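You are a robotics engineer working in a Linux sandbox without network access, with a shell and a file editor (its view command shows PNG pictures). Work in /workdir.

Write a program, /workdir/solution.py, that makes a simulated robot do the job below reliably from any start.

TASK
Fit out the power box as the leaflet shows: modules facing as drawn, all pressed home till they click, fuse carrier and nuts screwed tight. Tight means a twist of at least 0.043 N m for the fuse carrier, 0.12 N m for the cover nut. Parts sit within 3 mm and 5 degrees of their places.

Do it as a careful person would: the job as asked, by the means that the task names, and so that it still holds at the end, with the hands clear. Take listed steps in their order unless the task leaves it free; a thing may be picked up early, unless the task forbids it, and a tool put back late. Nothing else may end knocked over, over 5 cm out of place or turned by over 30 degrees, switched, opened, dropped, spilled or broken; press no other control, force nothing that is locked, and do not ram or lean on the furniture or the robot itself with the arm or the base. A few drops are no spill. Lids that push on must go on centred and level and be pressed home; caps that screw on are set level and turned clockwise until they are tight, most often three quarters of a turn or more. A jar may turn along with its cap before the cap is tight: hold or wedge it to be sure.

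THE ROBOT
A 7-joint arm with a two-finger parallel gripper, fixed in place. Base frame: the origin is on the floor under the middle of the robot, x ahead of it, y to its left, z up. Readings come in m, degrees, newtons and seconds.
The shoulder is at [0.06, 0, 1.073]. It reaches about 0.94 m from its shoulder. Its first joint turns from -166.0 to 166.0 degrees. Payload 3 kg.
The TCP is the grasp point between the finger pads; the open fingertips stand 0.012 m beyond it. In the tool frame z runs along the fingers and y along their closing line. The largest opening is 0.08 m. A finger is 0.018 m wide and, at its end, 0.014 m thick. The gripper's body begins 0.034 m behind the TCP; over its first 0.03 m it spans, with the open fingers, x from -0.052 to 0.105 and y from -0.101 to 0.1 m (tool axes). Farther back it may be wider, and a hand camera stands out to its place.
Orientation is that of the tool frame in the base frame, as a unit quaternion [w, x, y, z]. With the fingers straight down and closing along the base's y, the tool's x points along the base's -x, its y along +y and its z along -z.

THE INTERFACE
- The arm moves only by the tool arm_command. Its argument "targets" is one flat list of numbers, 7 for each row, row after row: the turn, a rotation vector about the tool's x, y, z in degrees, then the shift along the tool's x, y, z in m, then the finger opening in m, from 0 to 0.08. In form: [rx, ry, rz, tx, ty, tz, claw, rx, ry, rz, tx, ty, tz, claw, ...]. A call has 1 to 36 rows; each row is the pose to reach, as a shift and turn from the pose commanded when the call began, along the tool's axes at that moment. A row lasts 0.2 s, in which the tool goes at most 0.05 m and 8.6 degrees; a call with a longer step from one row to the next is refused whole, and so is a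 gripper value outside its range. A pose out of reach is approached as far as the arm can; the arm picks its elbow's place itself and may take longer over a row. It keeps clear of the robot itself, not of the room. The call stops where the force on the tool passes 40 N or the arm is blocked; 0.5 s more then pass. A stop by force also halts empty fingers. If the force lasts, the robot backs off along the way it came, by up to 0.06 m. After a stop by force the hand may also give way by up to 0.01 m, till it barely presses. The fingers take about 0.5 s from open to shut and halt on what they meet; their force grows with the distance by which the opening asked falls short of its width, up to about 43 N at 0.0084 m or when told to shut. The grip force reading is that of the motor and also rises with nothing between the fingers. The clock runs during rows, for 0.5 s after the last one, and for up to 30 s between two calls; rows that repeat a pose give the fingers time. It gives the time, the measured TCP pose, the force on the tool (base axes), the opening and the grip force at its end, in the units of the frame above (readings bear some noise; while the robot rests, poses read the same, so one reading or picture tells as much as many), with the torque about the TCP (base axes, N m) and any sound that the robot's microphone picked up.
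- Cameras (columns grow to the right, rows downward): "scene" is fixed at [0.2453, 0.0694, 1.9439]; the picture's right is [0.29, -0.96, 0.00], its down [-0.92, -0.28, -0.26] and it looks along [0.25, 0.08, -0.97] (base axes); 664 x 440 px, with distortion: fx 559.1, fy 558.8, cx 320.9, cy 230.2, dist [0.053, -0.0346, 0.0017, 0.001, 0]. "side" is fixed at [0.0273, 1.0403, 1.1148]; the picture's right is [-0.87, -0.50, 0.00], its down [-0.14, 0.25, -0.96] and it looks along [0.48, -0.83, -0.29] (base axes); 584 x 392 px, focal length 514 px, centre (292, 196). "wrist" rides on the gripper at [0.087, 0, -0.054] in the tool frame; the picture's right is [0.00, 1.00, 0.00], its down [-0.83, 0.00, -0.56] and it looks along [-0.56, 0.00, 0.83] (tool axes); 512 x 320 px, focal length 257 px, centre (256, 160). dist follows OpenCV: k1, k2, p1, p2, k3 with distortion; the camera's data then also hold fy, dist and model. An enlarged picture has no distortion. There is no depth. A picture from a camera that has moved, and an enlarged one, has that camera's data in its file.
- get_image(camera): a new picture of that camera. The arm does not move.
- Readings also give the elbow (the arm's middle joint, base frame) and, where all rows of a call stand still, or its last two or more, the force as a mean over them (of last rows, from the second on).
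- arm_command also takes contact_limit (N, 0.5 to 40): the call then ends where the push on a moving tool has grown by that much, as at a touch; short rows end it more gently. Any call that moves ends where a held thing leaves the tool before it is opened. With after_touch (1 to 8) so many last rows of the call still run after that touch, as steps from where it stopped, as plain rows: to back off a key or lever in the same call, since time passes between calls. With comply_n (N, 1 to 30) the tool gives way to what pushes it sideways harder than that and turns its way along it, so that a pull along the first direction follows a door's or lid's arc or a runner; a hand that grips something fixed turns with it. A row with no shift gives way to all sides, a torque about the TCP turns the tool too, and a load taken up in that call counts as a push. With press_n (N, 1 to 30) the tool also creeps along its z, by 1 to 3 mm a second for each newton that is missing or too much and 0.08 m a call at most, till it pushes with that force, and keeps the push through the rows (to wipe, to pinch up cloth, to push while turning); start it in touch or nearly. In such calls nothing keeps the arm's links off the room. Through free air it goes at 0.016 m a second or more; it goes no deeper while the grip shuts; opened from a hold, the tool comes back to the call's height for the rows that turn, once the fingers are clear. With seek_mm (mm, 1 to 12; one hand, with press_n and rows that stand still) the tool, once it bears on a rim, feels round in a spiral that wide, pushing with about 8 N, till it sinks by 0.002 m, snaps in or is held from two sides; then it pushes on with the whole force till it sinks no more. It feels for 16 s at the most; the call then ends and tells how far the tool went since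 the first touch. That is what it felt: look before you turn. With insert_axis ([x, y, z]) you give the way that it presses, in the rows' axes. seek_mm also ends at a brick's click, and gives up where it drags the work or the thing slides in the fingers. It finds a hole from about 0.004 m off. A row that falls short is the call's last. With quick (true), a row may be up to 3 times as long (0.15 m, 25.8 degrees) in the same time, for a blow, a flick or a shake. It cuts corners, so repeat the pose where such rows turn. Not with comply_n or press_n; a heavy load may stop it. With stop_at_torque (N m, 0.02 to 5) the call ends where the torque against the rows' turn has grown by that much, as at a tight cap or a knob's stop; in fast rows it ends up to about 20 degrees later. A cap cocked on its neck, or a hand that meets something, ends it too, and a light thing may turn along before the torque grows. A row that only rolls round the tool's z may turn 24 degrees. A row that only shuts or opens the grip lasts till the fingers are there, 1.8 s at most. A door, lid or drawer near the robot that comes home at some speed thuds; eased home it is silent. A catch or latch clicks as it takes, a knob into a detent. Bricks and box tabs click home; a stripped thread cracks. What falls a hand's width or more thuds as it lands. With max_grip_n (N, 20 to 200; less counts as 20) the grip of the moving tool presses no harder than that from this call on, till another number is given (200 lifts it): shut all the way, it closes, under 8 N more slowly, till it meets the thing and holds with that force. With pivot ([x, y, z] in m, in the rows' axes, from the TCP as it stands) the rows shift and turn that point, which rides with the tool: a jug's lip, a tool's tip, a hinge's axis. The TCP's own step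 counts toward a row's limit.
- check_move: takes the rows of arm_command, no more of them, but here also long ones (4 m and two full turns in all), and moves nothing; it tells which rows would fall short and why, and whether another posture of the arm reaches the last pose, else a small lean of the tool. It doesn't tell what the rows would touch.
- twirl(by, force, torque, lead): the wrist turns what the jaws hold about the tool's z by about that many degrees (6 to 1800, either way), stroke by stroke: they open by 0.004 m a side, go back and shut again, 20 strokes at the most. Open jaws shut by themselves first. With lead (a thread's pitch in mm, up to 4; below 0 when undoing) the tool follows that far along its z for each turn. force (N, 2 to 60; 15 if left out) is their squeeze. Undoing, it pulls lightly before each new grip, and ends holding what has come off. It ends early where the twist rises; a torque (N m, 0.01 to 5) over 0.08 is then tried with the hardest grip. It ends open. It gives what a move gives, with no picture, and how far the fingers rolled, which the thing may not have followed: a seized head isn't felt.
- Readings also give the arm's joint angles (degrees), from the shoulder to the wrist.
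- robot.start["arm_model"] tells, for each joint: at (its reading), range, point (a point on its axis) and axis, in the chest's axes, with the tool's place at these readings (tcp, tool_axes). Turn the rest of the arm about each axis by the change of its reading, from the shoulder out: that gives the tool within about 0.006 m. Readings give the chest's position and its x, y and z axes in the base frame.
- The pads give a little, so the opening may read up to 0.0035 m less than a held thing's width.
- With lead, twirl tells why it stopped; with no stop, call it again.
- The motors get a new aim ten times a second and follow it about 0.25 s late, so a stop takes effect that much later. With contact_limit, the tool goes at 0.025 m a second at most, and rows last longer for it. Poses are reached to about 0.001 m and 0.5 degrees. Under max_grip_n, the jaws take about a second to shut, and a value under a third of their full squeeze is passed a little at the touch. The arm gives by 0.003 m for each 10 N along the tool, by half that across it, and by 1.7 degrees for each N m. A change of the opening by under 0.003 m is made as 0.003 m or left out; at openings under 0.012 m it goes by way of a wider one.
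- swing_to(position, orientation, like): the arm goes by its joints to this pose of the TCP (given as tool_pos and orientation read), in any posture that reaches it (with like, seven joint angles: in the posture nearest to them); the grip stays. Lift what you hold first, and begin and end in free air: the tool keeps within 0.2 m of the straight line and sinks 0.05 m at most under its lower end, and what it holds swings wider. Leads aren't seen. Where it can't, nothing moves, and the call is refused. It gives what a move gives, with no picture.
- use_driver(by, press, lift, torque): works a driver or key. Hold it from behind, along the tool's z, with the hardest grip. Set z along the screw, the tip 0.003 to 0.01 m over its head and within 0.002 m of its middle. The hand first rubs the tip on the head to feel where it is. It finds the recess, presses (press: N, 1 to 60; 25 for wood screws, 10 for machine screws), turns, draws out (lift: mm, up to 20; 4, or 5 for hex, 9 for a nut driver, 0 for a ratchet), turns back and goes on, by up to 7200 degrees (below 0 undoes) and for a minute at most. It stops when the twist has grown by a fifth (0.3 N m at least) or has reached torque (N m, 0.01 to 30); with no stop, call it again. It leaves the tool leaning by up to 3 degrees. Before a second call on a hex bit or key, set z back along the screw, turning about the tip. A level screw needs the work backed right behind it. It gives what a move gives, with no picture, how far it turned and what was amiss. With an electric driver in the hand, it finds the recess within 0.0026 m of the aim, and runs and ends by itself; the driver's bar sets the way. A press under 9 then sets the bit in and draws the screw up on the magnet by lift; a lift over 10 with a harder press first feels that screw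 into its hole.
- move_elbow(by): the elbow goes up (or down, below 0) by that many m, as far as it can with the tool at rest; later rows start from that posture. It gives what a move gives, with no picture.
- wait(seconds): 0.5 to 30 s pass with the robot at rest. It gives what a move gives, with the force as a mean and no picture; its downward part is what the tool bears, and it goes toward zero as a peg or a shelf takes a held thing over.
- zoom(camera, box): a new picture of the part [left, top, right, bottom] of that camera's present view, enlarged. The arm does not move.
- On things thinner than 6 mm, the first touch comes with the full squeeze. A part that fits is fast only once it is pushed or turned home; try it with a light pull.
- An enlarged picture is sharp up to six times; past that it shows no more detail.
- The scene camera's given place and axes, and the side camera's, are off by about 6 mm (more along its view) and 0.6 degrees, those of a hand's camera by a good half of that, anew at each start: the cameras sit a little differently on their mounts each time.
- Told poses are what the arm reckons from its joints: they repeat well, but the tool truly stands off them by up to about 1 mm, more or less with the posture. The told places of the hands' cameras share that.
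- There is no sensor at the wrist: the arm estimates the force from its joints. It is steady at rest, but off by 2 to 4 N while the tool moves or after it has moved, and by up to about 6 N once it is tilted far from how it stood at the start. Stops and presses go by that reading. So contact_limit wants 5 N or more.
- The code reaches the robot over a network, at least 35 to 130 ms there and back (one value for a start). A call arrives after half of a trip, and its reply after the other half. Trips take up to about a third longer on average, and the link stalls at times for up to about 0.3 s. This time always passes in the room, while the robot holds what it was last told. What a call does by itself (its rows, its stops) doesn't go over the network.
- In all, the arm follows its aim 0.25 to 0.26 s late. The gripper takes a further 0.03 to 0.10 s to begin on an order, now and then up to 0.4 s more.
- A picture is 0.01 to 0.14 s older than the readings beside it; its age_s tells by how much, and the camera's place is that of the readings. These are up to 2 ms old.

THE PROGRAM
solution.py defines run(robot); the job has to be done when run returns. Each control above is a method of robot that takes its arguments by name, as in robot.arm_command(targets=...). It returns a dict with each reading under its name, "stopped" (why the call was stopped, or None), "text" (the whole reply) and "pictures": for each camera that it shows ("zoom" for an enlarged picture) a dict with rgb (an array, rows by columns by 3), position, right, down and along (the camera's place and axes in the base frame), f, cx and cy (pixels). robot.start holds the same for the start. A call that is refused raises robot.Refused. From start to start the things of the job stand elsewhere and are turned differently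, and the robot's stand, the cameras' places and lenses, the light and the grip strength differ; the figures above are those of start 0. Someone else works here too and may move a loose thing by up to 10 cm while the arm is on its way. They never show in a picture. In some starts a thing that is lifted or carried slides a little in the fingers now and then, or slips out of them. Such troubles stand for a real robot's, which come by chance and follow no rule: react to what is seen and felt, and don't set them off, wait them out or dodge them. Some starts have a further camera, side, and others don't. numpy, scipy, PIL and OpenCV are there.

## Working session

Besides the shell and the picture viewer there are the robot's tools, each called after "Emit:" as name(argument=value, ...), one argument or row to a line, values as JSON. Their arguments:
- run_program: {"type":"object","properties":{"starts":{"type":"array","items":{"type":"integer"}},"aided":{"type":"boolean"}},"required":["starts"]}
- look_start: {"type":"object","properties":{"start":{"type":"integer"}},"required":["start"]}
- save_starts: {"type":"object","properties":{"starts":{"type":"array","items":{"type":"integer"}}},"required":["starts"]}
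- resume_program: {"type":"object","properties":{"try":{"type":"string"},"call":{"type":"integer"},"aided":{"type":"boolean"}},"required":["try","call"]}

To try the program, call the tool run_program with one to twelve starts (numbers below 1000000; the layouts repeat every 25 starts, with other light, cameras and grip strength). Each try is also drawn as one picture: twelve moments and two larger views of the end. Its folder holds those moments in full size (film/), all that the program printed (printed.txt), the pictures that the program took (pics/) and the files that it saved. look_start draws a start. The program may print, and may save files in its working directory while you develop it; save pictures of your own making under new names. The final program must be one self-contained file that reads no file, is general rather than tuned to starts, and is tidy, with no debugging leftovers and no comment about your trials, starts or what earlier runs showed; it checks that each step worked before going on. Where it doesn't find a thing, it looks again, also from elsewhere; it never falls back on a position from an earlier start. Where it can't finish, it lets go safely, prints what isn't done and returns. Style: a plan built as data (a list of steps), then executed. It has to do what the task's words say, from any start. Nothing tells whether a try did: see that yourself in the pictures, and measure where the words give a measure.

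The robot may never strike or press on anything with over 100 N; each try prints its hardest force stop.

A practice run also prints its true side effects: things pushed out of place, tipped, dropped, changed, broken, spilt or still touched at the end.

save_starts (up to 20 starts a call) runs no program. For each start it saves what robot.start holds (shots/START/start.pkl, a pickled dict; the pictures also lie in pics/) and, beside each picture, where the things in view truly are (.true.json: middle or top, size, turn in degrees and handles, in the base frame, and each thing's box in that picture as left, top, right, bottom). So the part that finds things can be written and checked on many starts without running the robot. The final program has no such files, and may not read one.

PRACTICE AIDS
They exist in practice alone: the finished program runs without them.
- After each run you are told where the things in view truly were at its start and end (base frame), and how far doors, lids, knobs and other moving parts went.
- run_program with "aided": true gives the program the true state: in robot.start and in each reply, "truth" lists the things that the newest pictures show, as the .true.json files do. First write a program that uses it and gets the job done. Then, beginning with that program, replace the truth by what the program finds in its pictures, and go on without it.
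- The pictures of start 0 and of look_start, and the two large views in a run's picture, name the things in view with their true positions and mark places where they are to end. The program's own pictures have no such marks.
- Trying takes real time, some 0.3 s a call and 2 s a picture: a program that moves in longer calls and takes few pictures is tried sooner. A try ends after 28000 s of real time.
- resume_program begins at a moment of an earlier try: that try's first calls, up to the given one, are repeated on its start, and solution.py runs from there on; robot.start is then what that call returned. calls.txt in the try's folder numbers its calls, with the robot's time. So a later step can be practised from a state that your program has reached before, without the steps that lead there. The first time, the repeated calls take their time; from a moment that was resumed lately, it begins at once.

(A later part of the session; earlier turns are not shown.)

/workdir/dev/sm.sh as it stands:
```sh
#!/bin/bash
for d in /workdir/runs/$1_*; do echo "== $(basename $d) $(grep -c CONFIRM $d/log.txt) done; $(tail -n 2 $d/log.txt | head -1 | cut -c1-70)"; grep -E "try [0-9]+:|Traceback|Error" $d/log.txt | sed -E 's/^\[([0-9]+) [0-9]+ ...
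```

Emit:
run_program(
  starts=[53,54,55,56,57,58,59,60,61,62,63,64],
)

```text
start 53: the program ran to its end; ended at 1641 s after 792 calls; force stops 0; side effects: none; picture: runs/032_start53/film.png
truly, at the start (base frame, m): cover plate middle [0.633, -0.323, 0.753], turned 114.0 degrees; socket module middle [0.684, 0.221, 0.756], turned -7.0 degrees; switch module middle [0.4, 0.449, 0.75], turned 145.0 degrees; socket module middle [0.666, 0.293, 0.756], turned -147.0 degrees; switch module middle [0.735, 0.119, 0.75], turned -8.0 degrees; dimmer module middle [0.465, 0.541, 0.76], turned -122.0 degrees; fuse module middle [0.84, 0.395, 0.751], turned 153.0 degrees; blank module middle [0.511, 0.213, 0.75], turned -154.0 degrees; main switch module middle [0.532, 0.304, 0.75], turned 60.0 degrees; lamp module middle [0.461, 0.115, 0.751], turned 34.0 degrees; charger module middle [0.685, 0.373, 0.75], turned 30.0 degrees; charger module middle [0.441, 0.291, 0.75], turned -172.0 degrees; data module middle [0.438, 0.36, 0.75], turned -157.0 degrees; data module middle [0.585, 0.223, 0.75], turned 108.0 degrees; dimmer knob middle [0.426, -0.083, 0.776], turned -175.0 degrees; lamp lens middle [0.43, -0.128, 0.774], turned -175.0 degrees
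truly, at the end (base frame, m): cover plate middle [0.594, 0.05, 0.798], turned 90.0 degrees; socket module middle [0.632, 0.05, 0.781], turned -90.0 degrees; switch module middle [0.633, 0.084, 0.783], turned -90.0 degrees; socket module middle [0.632, 0.119, 0.781], turned -90.0 degrees; switch module middle [0.633, 0.016, 0.783], turned -90.0 degrees; dimmer module middle [0.632, -0.019, 0.786], turned -90.0 degrees; fuse module middle [0.554, 0.13, 0.781], turned 90.0 degrees; blank module middle [0.555, 0.108, 0.781], turned -90.0 degrees; main switch module middle [0.555, 0.084, 0.783], turned -90.0 degrees; lamp module middle [0.555, 0.062, 0.784], turned 90.0 degrees; charger module middle [0.555, 0.015, 0.781], turned -90.0 degrees; charger module middle [0.555, 0.038, 0.781], turned 90.0 degrees; data module middle [0.555, -0.008, 0.781], turned -90.0 degrees; data module middle [0.555, -0.03, 0.781], turned -90.0 degrees; dimmer knob middle [0.632, -0.019, 0.805], turned -129.0 degrees; lamp lens middle [0.555, 0.062, 0.804], turned -84.0 degrees

start 54: the program ran to its end; ended at 823 s after 586 calls; force stops 0; side effects: none; picture: runs/032_start54/film.png
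truly, at the start (base frame, m): cover plate middle [0.57, 0.171, 0.753], turned 131.0 degrees; socket module middle [0.187, 0.783, 0.756], turned -34.0 degrees; switch module middle [-0.055, 0.618, 0.75], turned -7.0 degrees; socket module middle [0.281, 0.639, 0.756], turned -109.0 degrees; switch module middle [0.164, 0.699, 0.75], turned 101.0 degrees; dimmer module middle [0.076, 0.763, 0.76], turned 89.0 degrees; fuse module middle [0.201, 0.568, 0.751], turned -32.0 degrees; blank module middle [0.028, 0.56, 0.75], turned -14.0 degrees; main switch module middle [0.104, 0.582, 0.75], turned 163.0 degrees; lamp module middle [0.248, 0.278, 0.751], turned 53.0 degrees; charger module middle [0.188, 0.47, 0.75], turned 23.0 degrees; charger module middle [0.186, 0.357, 0.75], turned -116.0 degrees; data module middle [0.117, 0.424, 0.75], turned 49.0 degrees; data module middle [-0.022, 0.501, 0.75], turned 19.0 degrees; dimmer knob middle [0.358, 0.171, 0.776], turned -135.0 degrees; lamp lens middle [0.39, 0.139, 0.774], turned -135.0 degrees
truly, at the end (base frame, m): cover plate middle [0.57, 0.171, 0.753], turned 131.0 degrees; socket module middle [0.376, 0.447, 0.781], turned -45.0 degrees; switch module middle [0.352, 0.472, 0.783], turned -45.0 degrees; socket module middle [0.327, 0.496, 0.781], turned -45.0 degrees; switch module middle [0.401, 0.423, 0.783], turned -45.0 degrees; dimmer module middle [0.425, 0.398, 0.786], turned -45.0 degrees; fuse module middle [0.264, 0.449, 0.781], turned 135.0 degrees; blank module middle [0.281, 0.433, 0.781], turned 135.0 degrees; main switch module middle [0.297, 0.417, 0.783], turned -45.0 degrees; lamp module middle [0.248, 0.278, 0.751], turned 53.0 degrees; charger module middle [0.188, 0.47, 0.75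], turned 23.0 degrees; charger module middle [0.186, 0.357, 0.75], turned -116.0 degrees; data module middle [0.117, 0.424, 0.75], turned 49.0 degrees; data module middle [-0.022, 0.501, 0.75], turned 19.0 degrees; dimmer knob middle [0.358, 0.171, 0.776], turned -135.0 degrees; lamp lens middle [0.39, 0.139, 0.774], turned -135.0 degrees

start 55: the program ran to its end; ended at 1548 s after 703 calls; force stops 0; side effects: none; picture: runs/032_start55/film.png
truly, at the start (base frame, m): cover plate middle [0.359, -0.73, 0.753], turned 133.0 degrees; socket module middle [0.363, -0.298, 0.756], turned -74.0 degrees; switch module middle [0.7, -0.19, 0.75], turned -108.0 degrees; socket module middle [0.515, -0.16, 0.756], turned 51.0 degrees; switch module middle [0.618, -0.466, 0.75], turned 175.0 degrees; dimmer module middle [0.928, -0.128, 0.76], turned -53.0 degrees; fuse module middle [0.718, -0.385, 0.751], turned -45.0 degrees; blank module middle [0.46, -0.245, 0.75], turned 176.0 degrees; main switch module middle [0.698, 0.034, 0.75], turned -49.0 degrees; lamp module middle [0.609, -0.162, 0.751], turned -163.0 degrees; charger module middle [0.618, -0.043, 0.75], turned 60.0 degrees; charger module middle [0.766, -0.266, 0.75], turned -147.0 degrees; data module middle [0.682, -0.097, 0.75], turned -137.0 degrees; data module middle [0.821, -0.112, 0.75], turned 126.0 degrees; dimmer knob middle [0.258, -0.411, 0.776], turned 140.0 degrees; lamp lens middle [0.229, -0.445, 0.774], turned 140.0 degrees
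truly, at the end (base frame, m): cover plate middle [0.526, -0.384, 0.798], turned -135.0 degrees; socket module middle [0.602, -0.363, 0.781], turned -135.0 degrees; switch module middle [0.578, -0.388, 0.783], turned -135.0 degrees; socket module middle [0.553, -0.412, 0.781], turned -135.0 degrees; switch module middle [0.529, -0.436, 0.783], turned -135.0 degrees; dimmer module middle [0.504, -0.46, 0.786], turned -135.0 degrees; fuse module middle [0.555, -0.299, 0.781], turned 45.0 degrees; blank module middle [0.539, -0.316, 0.781], turned -135.0 degrees; main switch module middle [0.523, -0.332, 0.783], turned -135.0 degrees; lamp module middle [0.506, -0.349, 0.784], turned 45.0 degrees; charger module middle [0.49, -0.365, 0.781], turned 45.0 degrees; charger module middle [0.474, -0.381, 0.781], turned -135.0 degrees; data module middle [0.458, -0.397, 0.781], turned -135.0 degrees; data module middle [0.441, -0.414, 0.781], turned -135.0 degrees; dimmer knob middle [0.504, -0.46, 0.805], turned 146.0 degrees; lamp lens middle [0.506, -0.349, 0.804], turned -101.0 degrees

start 56: the program ran to its end; ended at 1512 s after 723 calls; force stops 0; side effects: none; picture: runs/032_start56/film.png
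truly, at the start (base frame, m): cover plate middle [0.671, 0.255, 0.753], turned -80.0 degrees; socket module middle [0.077, 0.554, 0.756], turned -47.0 degrees; switch module middle [0.162, 0.507, 0.75], turned -122.0 degrees; socket module middle [0.261, 0.791, 0.756], turned -43.0 degrees; switch module middle [0.159, 0.686, 0.75], turned 53.0 degrees; dimmer module middle [0.321, 0.583, 0.76], turned -84.0 degrees; fuse module middle [0.096, 0.434, 0.751], turned 2.0 degrees; blank module middle [0.265, 0.631, 0.75], turned -70.0 degrees; main switch module middle [0.334, 0.269, 0.75], turned -38.0 degrees; lamp module middle [0.227, 0.461, 0.751], turned 148.0 degrees; charger module middle [-0.041, 0.619, 0.75], turned -35.0 degrees; charger module middle [0.245, 0.553, 0.75], turned 92.0 degrees; data module middle [0.126, 0.606, 0.75], turned 17.0 degrees; data module middle [0.084, 0.771, 0.75], turned -24.0 degrees; dimmer knob middle [0.471, 0.178, 0.776], turned -141.0 degrees; lamp lens middle [0.499, 0.143, 0.774], turned -141.0 degrees
truly, at the end (base frame, m): cover plate middle [0.419, 0.42, 0.798], turned -45.0 degrees; socket module middle [0.398, 0.496, 0.781], turned -45.0 degrees; switch module middle [0.423, 0.472, 0.783], turned -45.0 degrees; socket module middle [0.447, 0.447, 0.781], turned -45.0 degrees; switch module middle [0.472, 0.423, 0.783], turned -45.0 degrees; dimmer module middle [0.496, 0.398, 0.786], turned -45.0 degrees; fuse module middle [0.335, 0.449, 0.781], turned -45.0 degrees; blank module middle [0.351, 0.433, 0.781], turned 135.0 degrees; main switch module middle [0.367, 0.417, 0.783], turned -45.0 degrees; lamp module middle [0.384, 0.4, 0.784], turned -45.0 degrees; charger module middle [0.416, 0.368, 0.781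], turned -45.0 degrees; charger module middle [0.4, 0.384, 0.781], turned 135.0 degrees; data module middle [0.433, 0.352, 0.781], turned -45.0 degrees; data module middle [0.449, 0.335, 0.781], turned -45.0 degrees; dimmer knob middle [0.496, 0.398, 0.805], turned -143.0 degrees; lamp lens middle [0.384, 0.4, 0.804], turned -7.0 degrees

start 57: the program ran to its end; ended at 1533 s after 725 calls; force stops 0; side effects: none; picture: runs/032_start57/film.png
truly, at the start (base frame, m): cover plate middle [0.156, -0.63, 0.753], turned 34.0 degrees; socket module middle [0.406, -0.086, 0.756], turned 55.0 degrees; switch module middle [0.544, -0.435, 0.75], turned 49.0 degrees; socket module middle [0.526, -0.114, 0.756], turned -38.0 degrees; switch module middle [0.351, -0.152, 0.75], turned 67.0 degrees; dimmer module middle [0.748, -0.009, 0.76], turned 138.0 degrees; fuse module middle [0.673, -0.112, 0.751], turned 47.0 degrees; blank module middle [0.253, -0.352, 0.75], turned -167.0 degrees; main switch module middle [0.617, -0.036, 0.75], turned -130.0 degrees; lamp module middle [0.563, 0.01, 0.751], turned -91.0 degrees; charger module middle [0.574, -0.167, 0.75], turned -41.0 degrees; charger module middle [0.465, -0.003, 0.75], turned 119.0 degrees; data module middle [0.651, 0.033, 0.75], turned 5.0 degrees; data module middle [0.632, -0.208, 0.75], turned 125.0 degrees; dimmer knob middle [0.105, -0.443, 0.776], turned 119.0 degrees; lamp lens middle [0.066, -0.465, 0.774], turned 119.0 degrees
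truly, at the end (base frame, m): cover plate middle [0.385, -0.384, 0.798], turned 45.0 degrees; socket module middle [0.46, -0.363, 0.781], turned -135.0 degrees; switch module middle [0.388, -0.436, 0.783], turned -135.0 degrees; socket module middle [0.412, -0.412, 0.781], turned -135.0 degrees; switch module middle [0.436, -0.388, 0.783], turned -135.0 degrees; dimmer module middle [0.363, -0.46, 0.786], turned -135.0 degrees; fuse module middle [0.413, -0.299, 0.781], turned 45.0 degrees; blank module middle [0.397, -0.316, 0.781], turned 45.0 degrees; main switch module middle [0.381, -0.332, 0.783], turned -135.0 degrees; lamp module middle [0.365, -0.349, 0.784], turned 45.0 degrees; charger module middle [0.332, -0.381, 0.781], turned 45.0 degrees; charger module middle [0.349, -0.365, 0.781], turned 45.0 degrees; data module middle [0.316, -0.397, 0.781], turned -135.0 degrees; data module middle [0.3, -0.414, 0.781], turned -135.0 degrees; dimmer knob middle [0.363, -0.46, 0.805], turned 105.0 degrees; lamp lens middle [0.365, -0.349, 0.804], turned -165.0 degrees

start 58: the program ran to its end; ended at 1563 s after 764 calls; force stops 0; side effects: none; picture: runs/032_start58/film.png
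truly, at the start (base frame, m): cover plate middle [0.708, 0.259, 0.753], turned 110.0 degrees; socket module middle [0.224, 0.479, 0.756], turned 9.0 degrees; switch module middle [0.528, 0.559, 0.75], turned 23.0 degrees; socket module middle [0.128, 0.752, 0.756], turned 64.0 degrees; switch module middle [0.328, 0.364, 0.75], turned -166.0 degrees; dimmer module middle [0.028, 0.612, 0.76], turned -126.0 degrees; fuse module middle [0.088, 0.658, 0.751], turned -125.0 degrees; blank module middle [0.239, 0.76, 0.75], turned 158.0 degrees; main switch module middle [0.23, 0.669, 0.75], turned -59.0 degrees; lamp module middle [0.163, 0.432, 0.751], turned -80.0 degrees; charger module middle [0.004, 0.737, 0.75], turned 134.0 degrees; charger module middle [0.42, 0.694, 0.75], turned 7.0 degrees; data module middle [0.35, 0.736, 0.75], turned 144.0 degrees; data module middle [0.166, 0.559, 0.75], turned 33.0 degrees; dimmer knob middle [0.451, 0.234, 0.776], turned -142.0 degrees; lamp lens middle [0.479, 0.199, 0.774], turned -142.0 degrees
truly, at the end (base frame, m): cover plate middle [0.384, 0.526, 0.798], turned 135.0 degrees; socket module middle [0.363, 0.602, 0.781], turned -45.0 degrees; switch module middle [0.436, 0.529, 0.783], turned -45.0 degrees; socket module middle [0.411, 0.553, 0.781], turned -45.0 degrees; switch module middle [0.387, 0.578, 0.783], turned -45.0 degrees; dimmer module middle [0.46, 0.504, 0.786], turned -45.0 degrees; fuse module middle [0.299, 0.555, 0.781], turned 135.0 degrees; blank module middle [0.316, 0.539, 0.781], turned -45.0 degrees; main switch module middle [0.332, 0.523, 0.783], turned -46.0 degrees; lamp module middle [0.349, 0.506, 0.784], turned -45.0 degrees; charger module middle [0.365, 0.49, 0.781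], turned 135.0 degrees; charger module middle [0.381, 0.474, 0.781], turned 135.0 degrees; data module middle [0.414, 0.441, 0.781], turned -45.0 degrees; data module middle [0.397, 0.457, 0.781], turned -45.0 degrees; dimmer knob middle [0.46, 0.504, 0.805], turned -158.0 degrees; lamp lens middle [0.349, 0.506, 0.804], turned -11.0 degrees

start 59: the program ran to its end; ended at 1544 s after 727 calls; force stops 1, the hardest at 40 N; side effects: none; picture: runs/032_start59/film.png
truly, at the start (base frame, m): cover plate middle [0.706, 0.244, 0.753], turned -39.0 degrees; socket module middle [0.211, 0.785, 0.756], turned -64.0 degrees; switch module middle [0.317, 0.439, 0.75], turned 115.0 degrees; socket module middle [0.085, 0.512, 0.756], turned -107.0 degrees; switch module middle [0.314, 0.301, 0.75], turned 41.0 degrees; dimmer module middle [0.26, 0.844, 0.76], turned -164.0 degrees; fuse module middle [0.3, 0.508, 0.751], turned -74.0 degrees; blank module middle [0.307, 0.603, 0.75], turned 157.0 degrees; main switch module middle [0.422, 0.654, 0.75], turned -14.0 degrees; lamp module middle [0.2, 0.513, 0.751], turned 161.0 degrees; charger module middle [0.16, 0.674, 0.75], turned -64.0 degrees; charger module middle [0.012, 0.726, 0.75], turned 149.0 degrees; data module middle [0.301, 0.704, 0.75], turned 36.0 degrees; data module middle [0.606, 0.51, 0.75], turned 72.0 degrees; dimmer knob middle [0.553, 0.193, 0.776], turned -135.0 degrees; lamp lens middle [0.584, 0.161, 0.774], turned -135.0 degrees
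truly, at the end (base frame, m): cover plate middle [0.455, 0.455, 0.798], turned -45.0 degrees; socket module middle [0.482, 0.482, 0.781], turned -45.0 degrees; switch module middle [0.507, 0.458, 0.783], turned -45.0 degrees; socket module middle [0.433, 0.531, 0.781], turned -45.0 degrees; switch module middle [0.458, 0.507, 0.783], turned -45.0 degrees; dimmer module middle [0.531, 0.434, 0.786], turned -45.0 degrees; fuse module middle [0.37, 0.484, 0.781], turned 135.0 degrees; blank module middle [0.387, 0.468, 0.781], turned 135.0 degrees; main switch module middle [0.403, 0.452, 0.783], turned -45.0 degrees; lamp module middle [0.419, 0.435, 0.784], turned -45.0 degrees; charger module middle [0.436, 0.419, 0.781], turned 135.0 degrees; charger module middle [0.452, 0.403, 0.781], turned 135.0 degrees; data module middle [0.468, 0.387, 0.781], turned -45.0 degrees; data module middle [0.484, 0.371, 0.781], turned -45.0 degrees; dimmer knob middle [0.531, 0.434, 0.805], turned -137.0 degrees; lamp lens middle [0.419, 0.435, 0.804], turned -16.0 degrees

start 60: the program ran to its end; ended at 1564 s after 709 calls; force stops 0; side effects: none; picture: runs/032_start60/film.png
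truly, at the start (base frame, m): cover plate middle [0.679, 0.137, 0.753], turned -49.0 degrees; socket module middle [0.275, 0.563, 0.756], turned 35.0 degrees; switch module middle [0.078, 0.747, 0.75], turned -109.0 degrees; socket module middle [0.286, 0.829, 0.756], turned -39.0 degrees; switch module middle [0.161, 0.415, 0.75], turned -116.0 degrees; dimmer module middle [0.241, 0.639, 0.76], turned 89.0 degrees; fuse module middle [0.124, 0.518, 0.751], turned -57.0 degrees; blank module middle [0.069, 0.479, 0.75], turned 79.0 degrees; main switch module middle [0.283, 0.292, 0.75], turned -36.0 degrees; lamp module middle [0.165, 0.314, 0.751], turned 156.0 degrees; charger module middle [0.045, 0.619, 0.75], turned -37.0 degrees; charger module middle [-0.006, 0.675, 0.75], turned 21.0 degrees; data module middle [0.467, 0.468, 0.75], turned -20.0 degrees; data module middle [0.231, 0.374, 0.75], turned -99.0 degrees; dimmer knob middle [0.326, 0.216, 0.776], turned -133.0 degrees; lamp lens middle [0.359, 0.185, 0.774], turned -133.0 degrees
truly, at the end (base frame, m): cover plate middle [0.384, 0.385, 0.798], turned -45.0 degrees; socket module middle [0.363, 0.46, 0.781], turned -45.0 degrees; switch module middle [0.436, 0.388, 0.783], turned -45.0 degrees; socket module middle [0.412, 0.412, 0.781], turned -45.0 degrees; switch module middle [0.388, 0.436, 0.783], turned -45.0 degrees; dimmer module middle [0.46, 0.363, 0.786], turned -45.0 degrees; fuse module middle [0.299, 0.413, 0.781], turned -45.0 degrees; blank module middle [0.316, 0.397, 0.781], turned 135.0 degrees; main switch module middle [0.332, 0.381, 0.783], turned -45.0 degrees; lamp module middle [0.349, 0.365, 0.784], turned 135.0 degrees; charger module middle [0.365, 0.349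, 0.781], turned 135.0 degrees; charger module middle [0.381, 0.332, 0.781], turned -45.0 degrees; data module middle [0.414, 0.3, 0.781], turned -45.0 degrees; data module middle [0.397, 0.316, 0.781], turned -45.0 degrees; dimmer knob middle [0.46, 0.363, 0.805], turned -87.0 degrees; lamp lens middle [0.349, 0.365, 0.804], turned -13.0 degrees

start 61: the program ran to its end; ended at 1756 s after 815 calls; force stops 0; side effects: none; picture: runs/032_start61/film.png
truly, at the start (base frame, m): cover plate middle [0.568, -0.292, 0.753], turned 83.0 degrees; socket module middle [0.322, 0.2, 0.756], turned 34.0 degrees; switch module middle [0.619, 0.197, 0.75], turned -56.0 degrees; socket module middle [0.498, 0.313, 0.756], turned 108.0 degrees; switch module middle [0.435, 0.42, 0.75], turned -152.0 degrees; dimmer module middle [0.507, 0.539, 0.76], turned -145.0 degrees; fuse module middle [0.325, 0.071, 0.751], turned 86.0 degrees; blank module middle [0.545, 0.227, 0.75], turned 46.0 degrees; main switch module middle [0.369, 0.489, 0.75], turned -72.0 degrees; lamp module middle [0.619, -0.032, 0.751], turned 134.0 degrees; charger module middle [0.396, 0.284, 0.75], turned -16.0 degrees; charger module middle [0.441, 0.202, 0.75], turned 145.0 degrees; data module middle [0.604, 0.115, 0.75], turned 119.0 degrees; data module middle [0.307, -0.053, 0.75], turned 104.0 degrees; dimmer knob middle [0.336, -0.235, 0.776], turned -172.0 degrees; lamp lens middle [0.343, -0.28, 0.774], turned -172.0 degrees
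truly, at the end (base frame, m): cover plate middle [0.494, 0.0, 0.798], turned 90.0 degrees; socket module middle [0.532, 0.069, 0.781], turned -90.0 degrees; switch module middle [0.533, -0.034, 0.783], turned -90.0 degrees; socket module middle [0.532, 0.0, 0.781], turned -90.0 degrees; switch module middle [0.533, 0.034, 0.783], turned -90.0 degrees; dimmer module middle [0.532, -0.069, 0.786], turned -90.0 degrees; fuse module middle [0.454, 0.08, 0.781], turned 90.0 degrees; blank module middle [0.455, 0.057, 0.781], turned 90.0 degrees; main switch module middle [0.455, 0.034, 0.783], turned -90.0 degrees; lamp module middle [0.455, 0.011, 0.784], turned 90.0 degrees; charger module middle [0.455, -0.012, 0.781], turned 90.0 degrees; charger module middle [0.455, -0.035, 0.781], turned -90.0 degrees; data module middle [0.455, -0.081, 0.781], turned -90.0 degrees; data module middle [0.455, -0.058, 0.781], turned -90.0 degrees; dimmer knob middle [0.532, -0.069, 0.805], turned -157.0 degrees; lamp lens middle [0.455, 0.011, 0.804], turned -169.0 degrees

start 62: the program ran to its end; ended at 1488 s after 695 calls; force stops 0; side effects: none; picture: runs/032_start62/film.png
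truly, at the start (base frame, m): cover plate middle [0.687, -0.392, 0.753], turned 176.0 degrees; socket module middle [0.466, 0.371, 0.756], turned 90.0 degrees; switch module middle [0.386, -0.038, 0.75], turned -18.0 degrees; socket module middle [0.465, 0.158, 0.756], turned 17.0 degrees; switch module middle [0.387, 0.41, 0.75], turned 26.0 degrees; dimmer module middle [0.543, 0.26, 0.76], turned -8.0 degrees; fuse module middle [0.396, 0.261, 0.751], turned -119.0 degrees; blank module middle [0.626, 0.202, 0.75], turned 137.0 degrees; main switch module middle [0.641, 0.421, 0.75], turned -97.0 degrees; lamp module middle [0.745, 0.227, 0.751], turned -134.0 degrees; charger module middle [0.504, 0.499, 0.75], turned 13.0 degrees; charger module middle [0.699, 0.295, 0.75], turned -100.0 degrees; data module middle [0.571, 0.4, 0.75], turned -105.0 degrees; data module middle [0.442, 0.067, 0.75], turned -1.0 degrees; dimmer knob middle [0.443, -0.21, 0.776], turned 180.0 degrees; lamp lens middle [0.443, -0.255, 0.774], turned 180.0 degrees
truly, at the end (base frame, m): cover plate middle [0.593, 0.0, 0.798], turned -90.0 degrees; socket module middle [0.632, 0.0, 0.781], turned -90.0 degrees; switch module middle [0.633, 0.034, 0.783], turned -90.0 degrees; socket module middle [0.632, 0.069, 0.781], turned -90.0 degrees; switch module middle [0.633, -0.035, 0.783], turned -90.0 degrees; dimmer module middle [0.632, -0.069, 0.786], turned -90.0 degrees; fuse module middle [0.554, 0.08, 0.781], turned 90.0 degrees; blank module middle [0.555, 0.057, 0.781], turned 90.0 degrees; main switch module middle [0.555, 0.034, 0.783], turned -90.0 degrees; lamp module middle [0.555, 0.011, 0.784], turned -90.0 degrees; charger module middle [0.555, -0.012, 0.781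], turned 90.0 degrees; charger module middle [0.555, -0.035, 0.781], turned 90.0 degrees; data module middle [0.555, -0.081, 0.781], turned -90.0 degrees; data module middle [0.555, -0.058, 0.781], turned -90.0 degrees; dimmer knob middle [0.632, -0.069, 0.805], turned 180.0 degrees; lamp lens middle [0.554, 0.011, 0.804], turned -90.0 degrees

start 63: the program ran to its end; ended at 1613 s after 788 calls; force stops 0; side effects: none; picture: runs/032_start63/film.png
truly, at the start (base frame, m): cover plate middle [0.768, 0.27, 0.753], turned -58.0 degrees; socket module middle [0.387, 0.292, 0.756], turned -149.0 degrees; switch module middle [0.453, 0.608, 0.75], turned -66.0 degrees; socket module middle [0.3, 0.552, 0.756], turned -17.0 degrees; switch module middle [0.21, 0.533, 0.75], turned -124.0 degrees; dimmer module middle [0.3, 0.832, 0.76], turned -31.0 degrees; fuse module middle [0.147, 0.594, 0.751], turned 108.0 degrees; blank module middle [0.375, 0.659, 0.75], turned -36.0 degrees; main switch module middle [0.065, 0.769, 0.75], turned -54.0 degrees; lamp module middle [0.281, 0.766, 0.751], turned 47.0 degrees; charger module middle [0.244, 0.465, 0.75], turned -178.0 degrees; charger module middle [0.033, 0.59, 0.75], turned -159.0 degrees; data module middle [0.173, 0.77, 0.75], turned -126.0 degrees; data module middle [0.115, 0.491, 0.75], turned 165.0 degrees; dimmer knob middle [0.5, 0.178, 0.776], turned -144.0 degrees; lamp lens middle [0.526, 0.142, 0.774], turned -144.0 degrees
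truly, at the end (base frame, m): cover plate middle [0.455, 0.456, 0.798], turned -45.0 degrees; socket module middle [0.433, 0.531, 0.781], turned -45.0 degrees; switch module middle [0.507, 0.458, 0.783], turned -45.0 degrees; socket module middle [0.482, 0.482, 0.781], turned -45.0 degrees; switch module middle [0.458, 0.507, 0.783], turned -45.0 degrees; dimmer module middle [0.531, 0.434, 0.786], turned -45.0 degrees; fuse module middle [0.37, 0.484, 0.781], turned 135.0 degrees; blank module middle [0.387, 0.468, 0.781], turned -45.0 degrees; main switch module middle [0.403, 0.452, 0.783], turned -45.0 degrees; lamp module middle [0.419, 0.436, 0.784], turned 135.0 degrees; charger module middle [0.452, 0.403, 0.781], turned 135.0 degrees; charger module middle [0.436, 0.419, 0.781], turned -45.0 degrees; data module middle [0.484, 0.371, 0.781], turned -45.0 degrees; data module middle [0.468, 0.387, 0.781], turned -45.0 degrees; dimmer knob middle [0.531, 0.434, 0.805], turned -160.0 degrees; lamp lens middle [0.419, 0.436, 0.804], turned -9.0 degrees

start 64: the program ran to its end; ended at 1576 s after 749 calls; force stops 0; side effects: none; picture: runs/032_start64/film.png
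truly, at the start (base frame, m): cover plate middle [0.647, -0.201, 0.753], turned -163.0 degrees; socket module middle [0.422, 0.108, 0.756], turned -154.0 degrees; switch module middle [0.501, 0.366, 0.75], turned 92.0 degrees; socket module middle [0.61, 0.354, 0.756], turned -130.0 degrees; switch module middle [0.445, 0.194, 0.75], turned 136.0 degrees; dimmer module middle [0.656, 0.552, 0.76], turned 20.0 degrees; fuse module middle [0.687, 0.631, 0.751], turned 36.0 degrees; blank module middle [0.52, 0.435, 0.75], turned 131.0 degrees; main switch module middle [0.415, 0.54, 0.75], turned 65.0 degrees; lamp module middle [0.479, 0.608, 0.751], turned -160.0 degrees; charger module middle [0.439, 0.432, 0.75], turned 14.0 degrees; charger module middle [0.394, 0.263, 0.75], turned -165.0 degrees; data module middle [0.689, 0.322, 0.75], turned -110.0 degrees; data module middle [0.738, 0.427, 0.75], turned -79.0 degrees; dimmer knob middle [0.433, -0.067, 0.776], turned -180.0 degrees; lamp lens middle [0.433, -0.112, 0.774], turned -180.0 degrees
truly, at the end (base frame, m): cover plate middle [0.594, 0.15, 0.798], turned -90.0 degrees; socket module middle [0.632, 0.219, 0.781], turned -90.0 degrees; switch module middle [0.633, 0.115, 0.783], turned -90.0 degrees; socket module middle [0.632, 0.15, 0.781], turned -90.0 degrees; switch module middle [0.633, 0.184, 0.783], turned -90.0 degrees; dimmer module middle [0.632, 0.081, 0.786], turned -90.0 degrees; fuse module middle [0.554, 0.23, 0.781], turned 90.0 degrees; blank module middle [0.555, 0.207, 0.781], turned 90.0 degrees; main switch module middle [0.555, 0.184, 0.783], turned -90.0 degrees; lamp module middle [0.555, 0.161, 0.784], turned 90.0 degrees; charger module middle [0.555, 0.115, 0.781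], turned 90.0 degrees; charger module middle [0.555, 0.138, 0.781], turned -90.0 degrees; data module middle [0.555, 0.092, 0.781], turned -90.0 degrees; data module middle [0.555, 0.069, 0.781], turned -90.0 degrees; dimmer knob middle [0.632, 0.081, 0.805], turned 180.0 degrees; lamp lens middle [0.554, 0.161, 0.804], turned -119.0 degrees
```

```bash
cd /workdir && ls && wc -l parts/*.py && dev/sm.sh 032 | cut -c1-220 | head -150
```

```text
dev
mk.sh
parts
pics
runs
shots
solution.py
start0
v
  107 parts/a_geometry.py
   60 parts/b_arm.py
  172 parts/c_shapes.py
  167 parts/d_vision.py
  232 parts/e_recognise.py
  129 parts/f_hand.py
  264 parts/g_bench.py
  321 parts/h_handling.py
  216 parts/i_fitting.py
 1668 total
== 032_start53 19 done; [792 1641s] The power box is fitted out.
45 socket, the jaws missed the socket; 144 socket, the held thing left the tool; the commanded pose is now th; 324 blank, the held thing left the tool; the commanded pose is now the; 499 charger, the held thing left the 
== 032_start54 8 done; [561 823s] Not done: lamp, charger, charger, data, data, carrier, lens
294 lamp, swing_to was refused: it found no way there; nothing moved (x9 more)
== 032_start55 19 done; [703 1548s] The power box is fitted out.

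== 032_start56 19 done; [723 1512s] The power box is fitted out.
76 switch, the jaws missed the switch
== 032_start57 19 done; [725 1533s] The power box is fitted out.

== 032_start58 19 done; [764 1563s] The power box is fitted out.
162 switch, the held thing left the tool; the commanded pose is now th
== 032_start59 19 done; [727 1544s] The power box is fitted out.

== 032_start60 19 done; [709 1564s] The power box is fitted out.

== 032_start61 19 done; [812 1756s] The power box is fitted out.
338 lamp, the held thing left the tool; the commanded pose is now the ; 430 charger, the held thing left the tool; the commanded pose is now t (x1 more)
== 032_start62 19 done; [695 1488s] The power box is fitted out.

== 032_start63 19 done; [788 1613s] The power box is fitted out.
105 socket, the jaws missed the socket; 328 main switch, the held thing left the tool; the commanded pose is n; 451 charger, the held thing left the tool; the commanded pose is now t
== 032_start64 19 done; [749 1576s] The power box is fitted out.
384 charger, the jaws missed the charger
```

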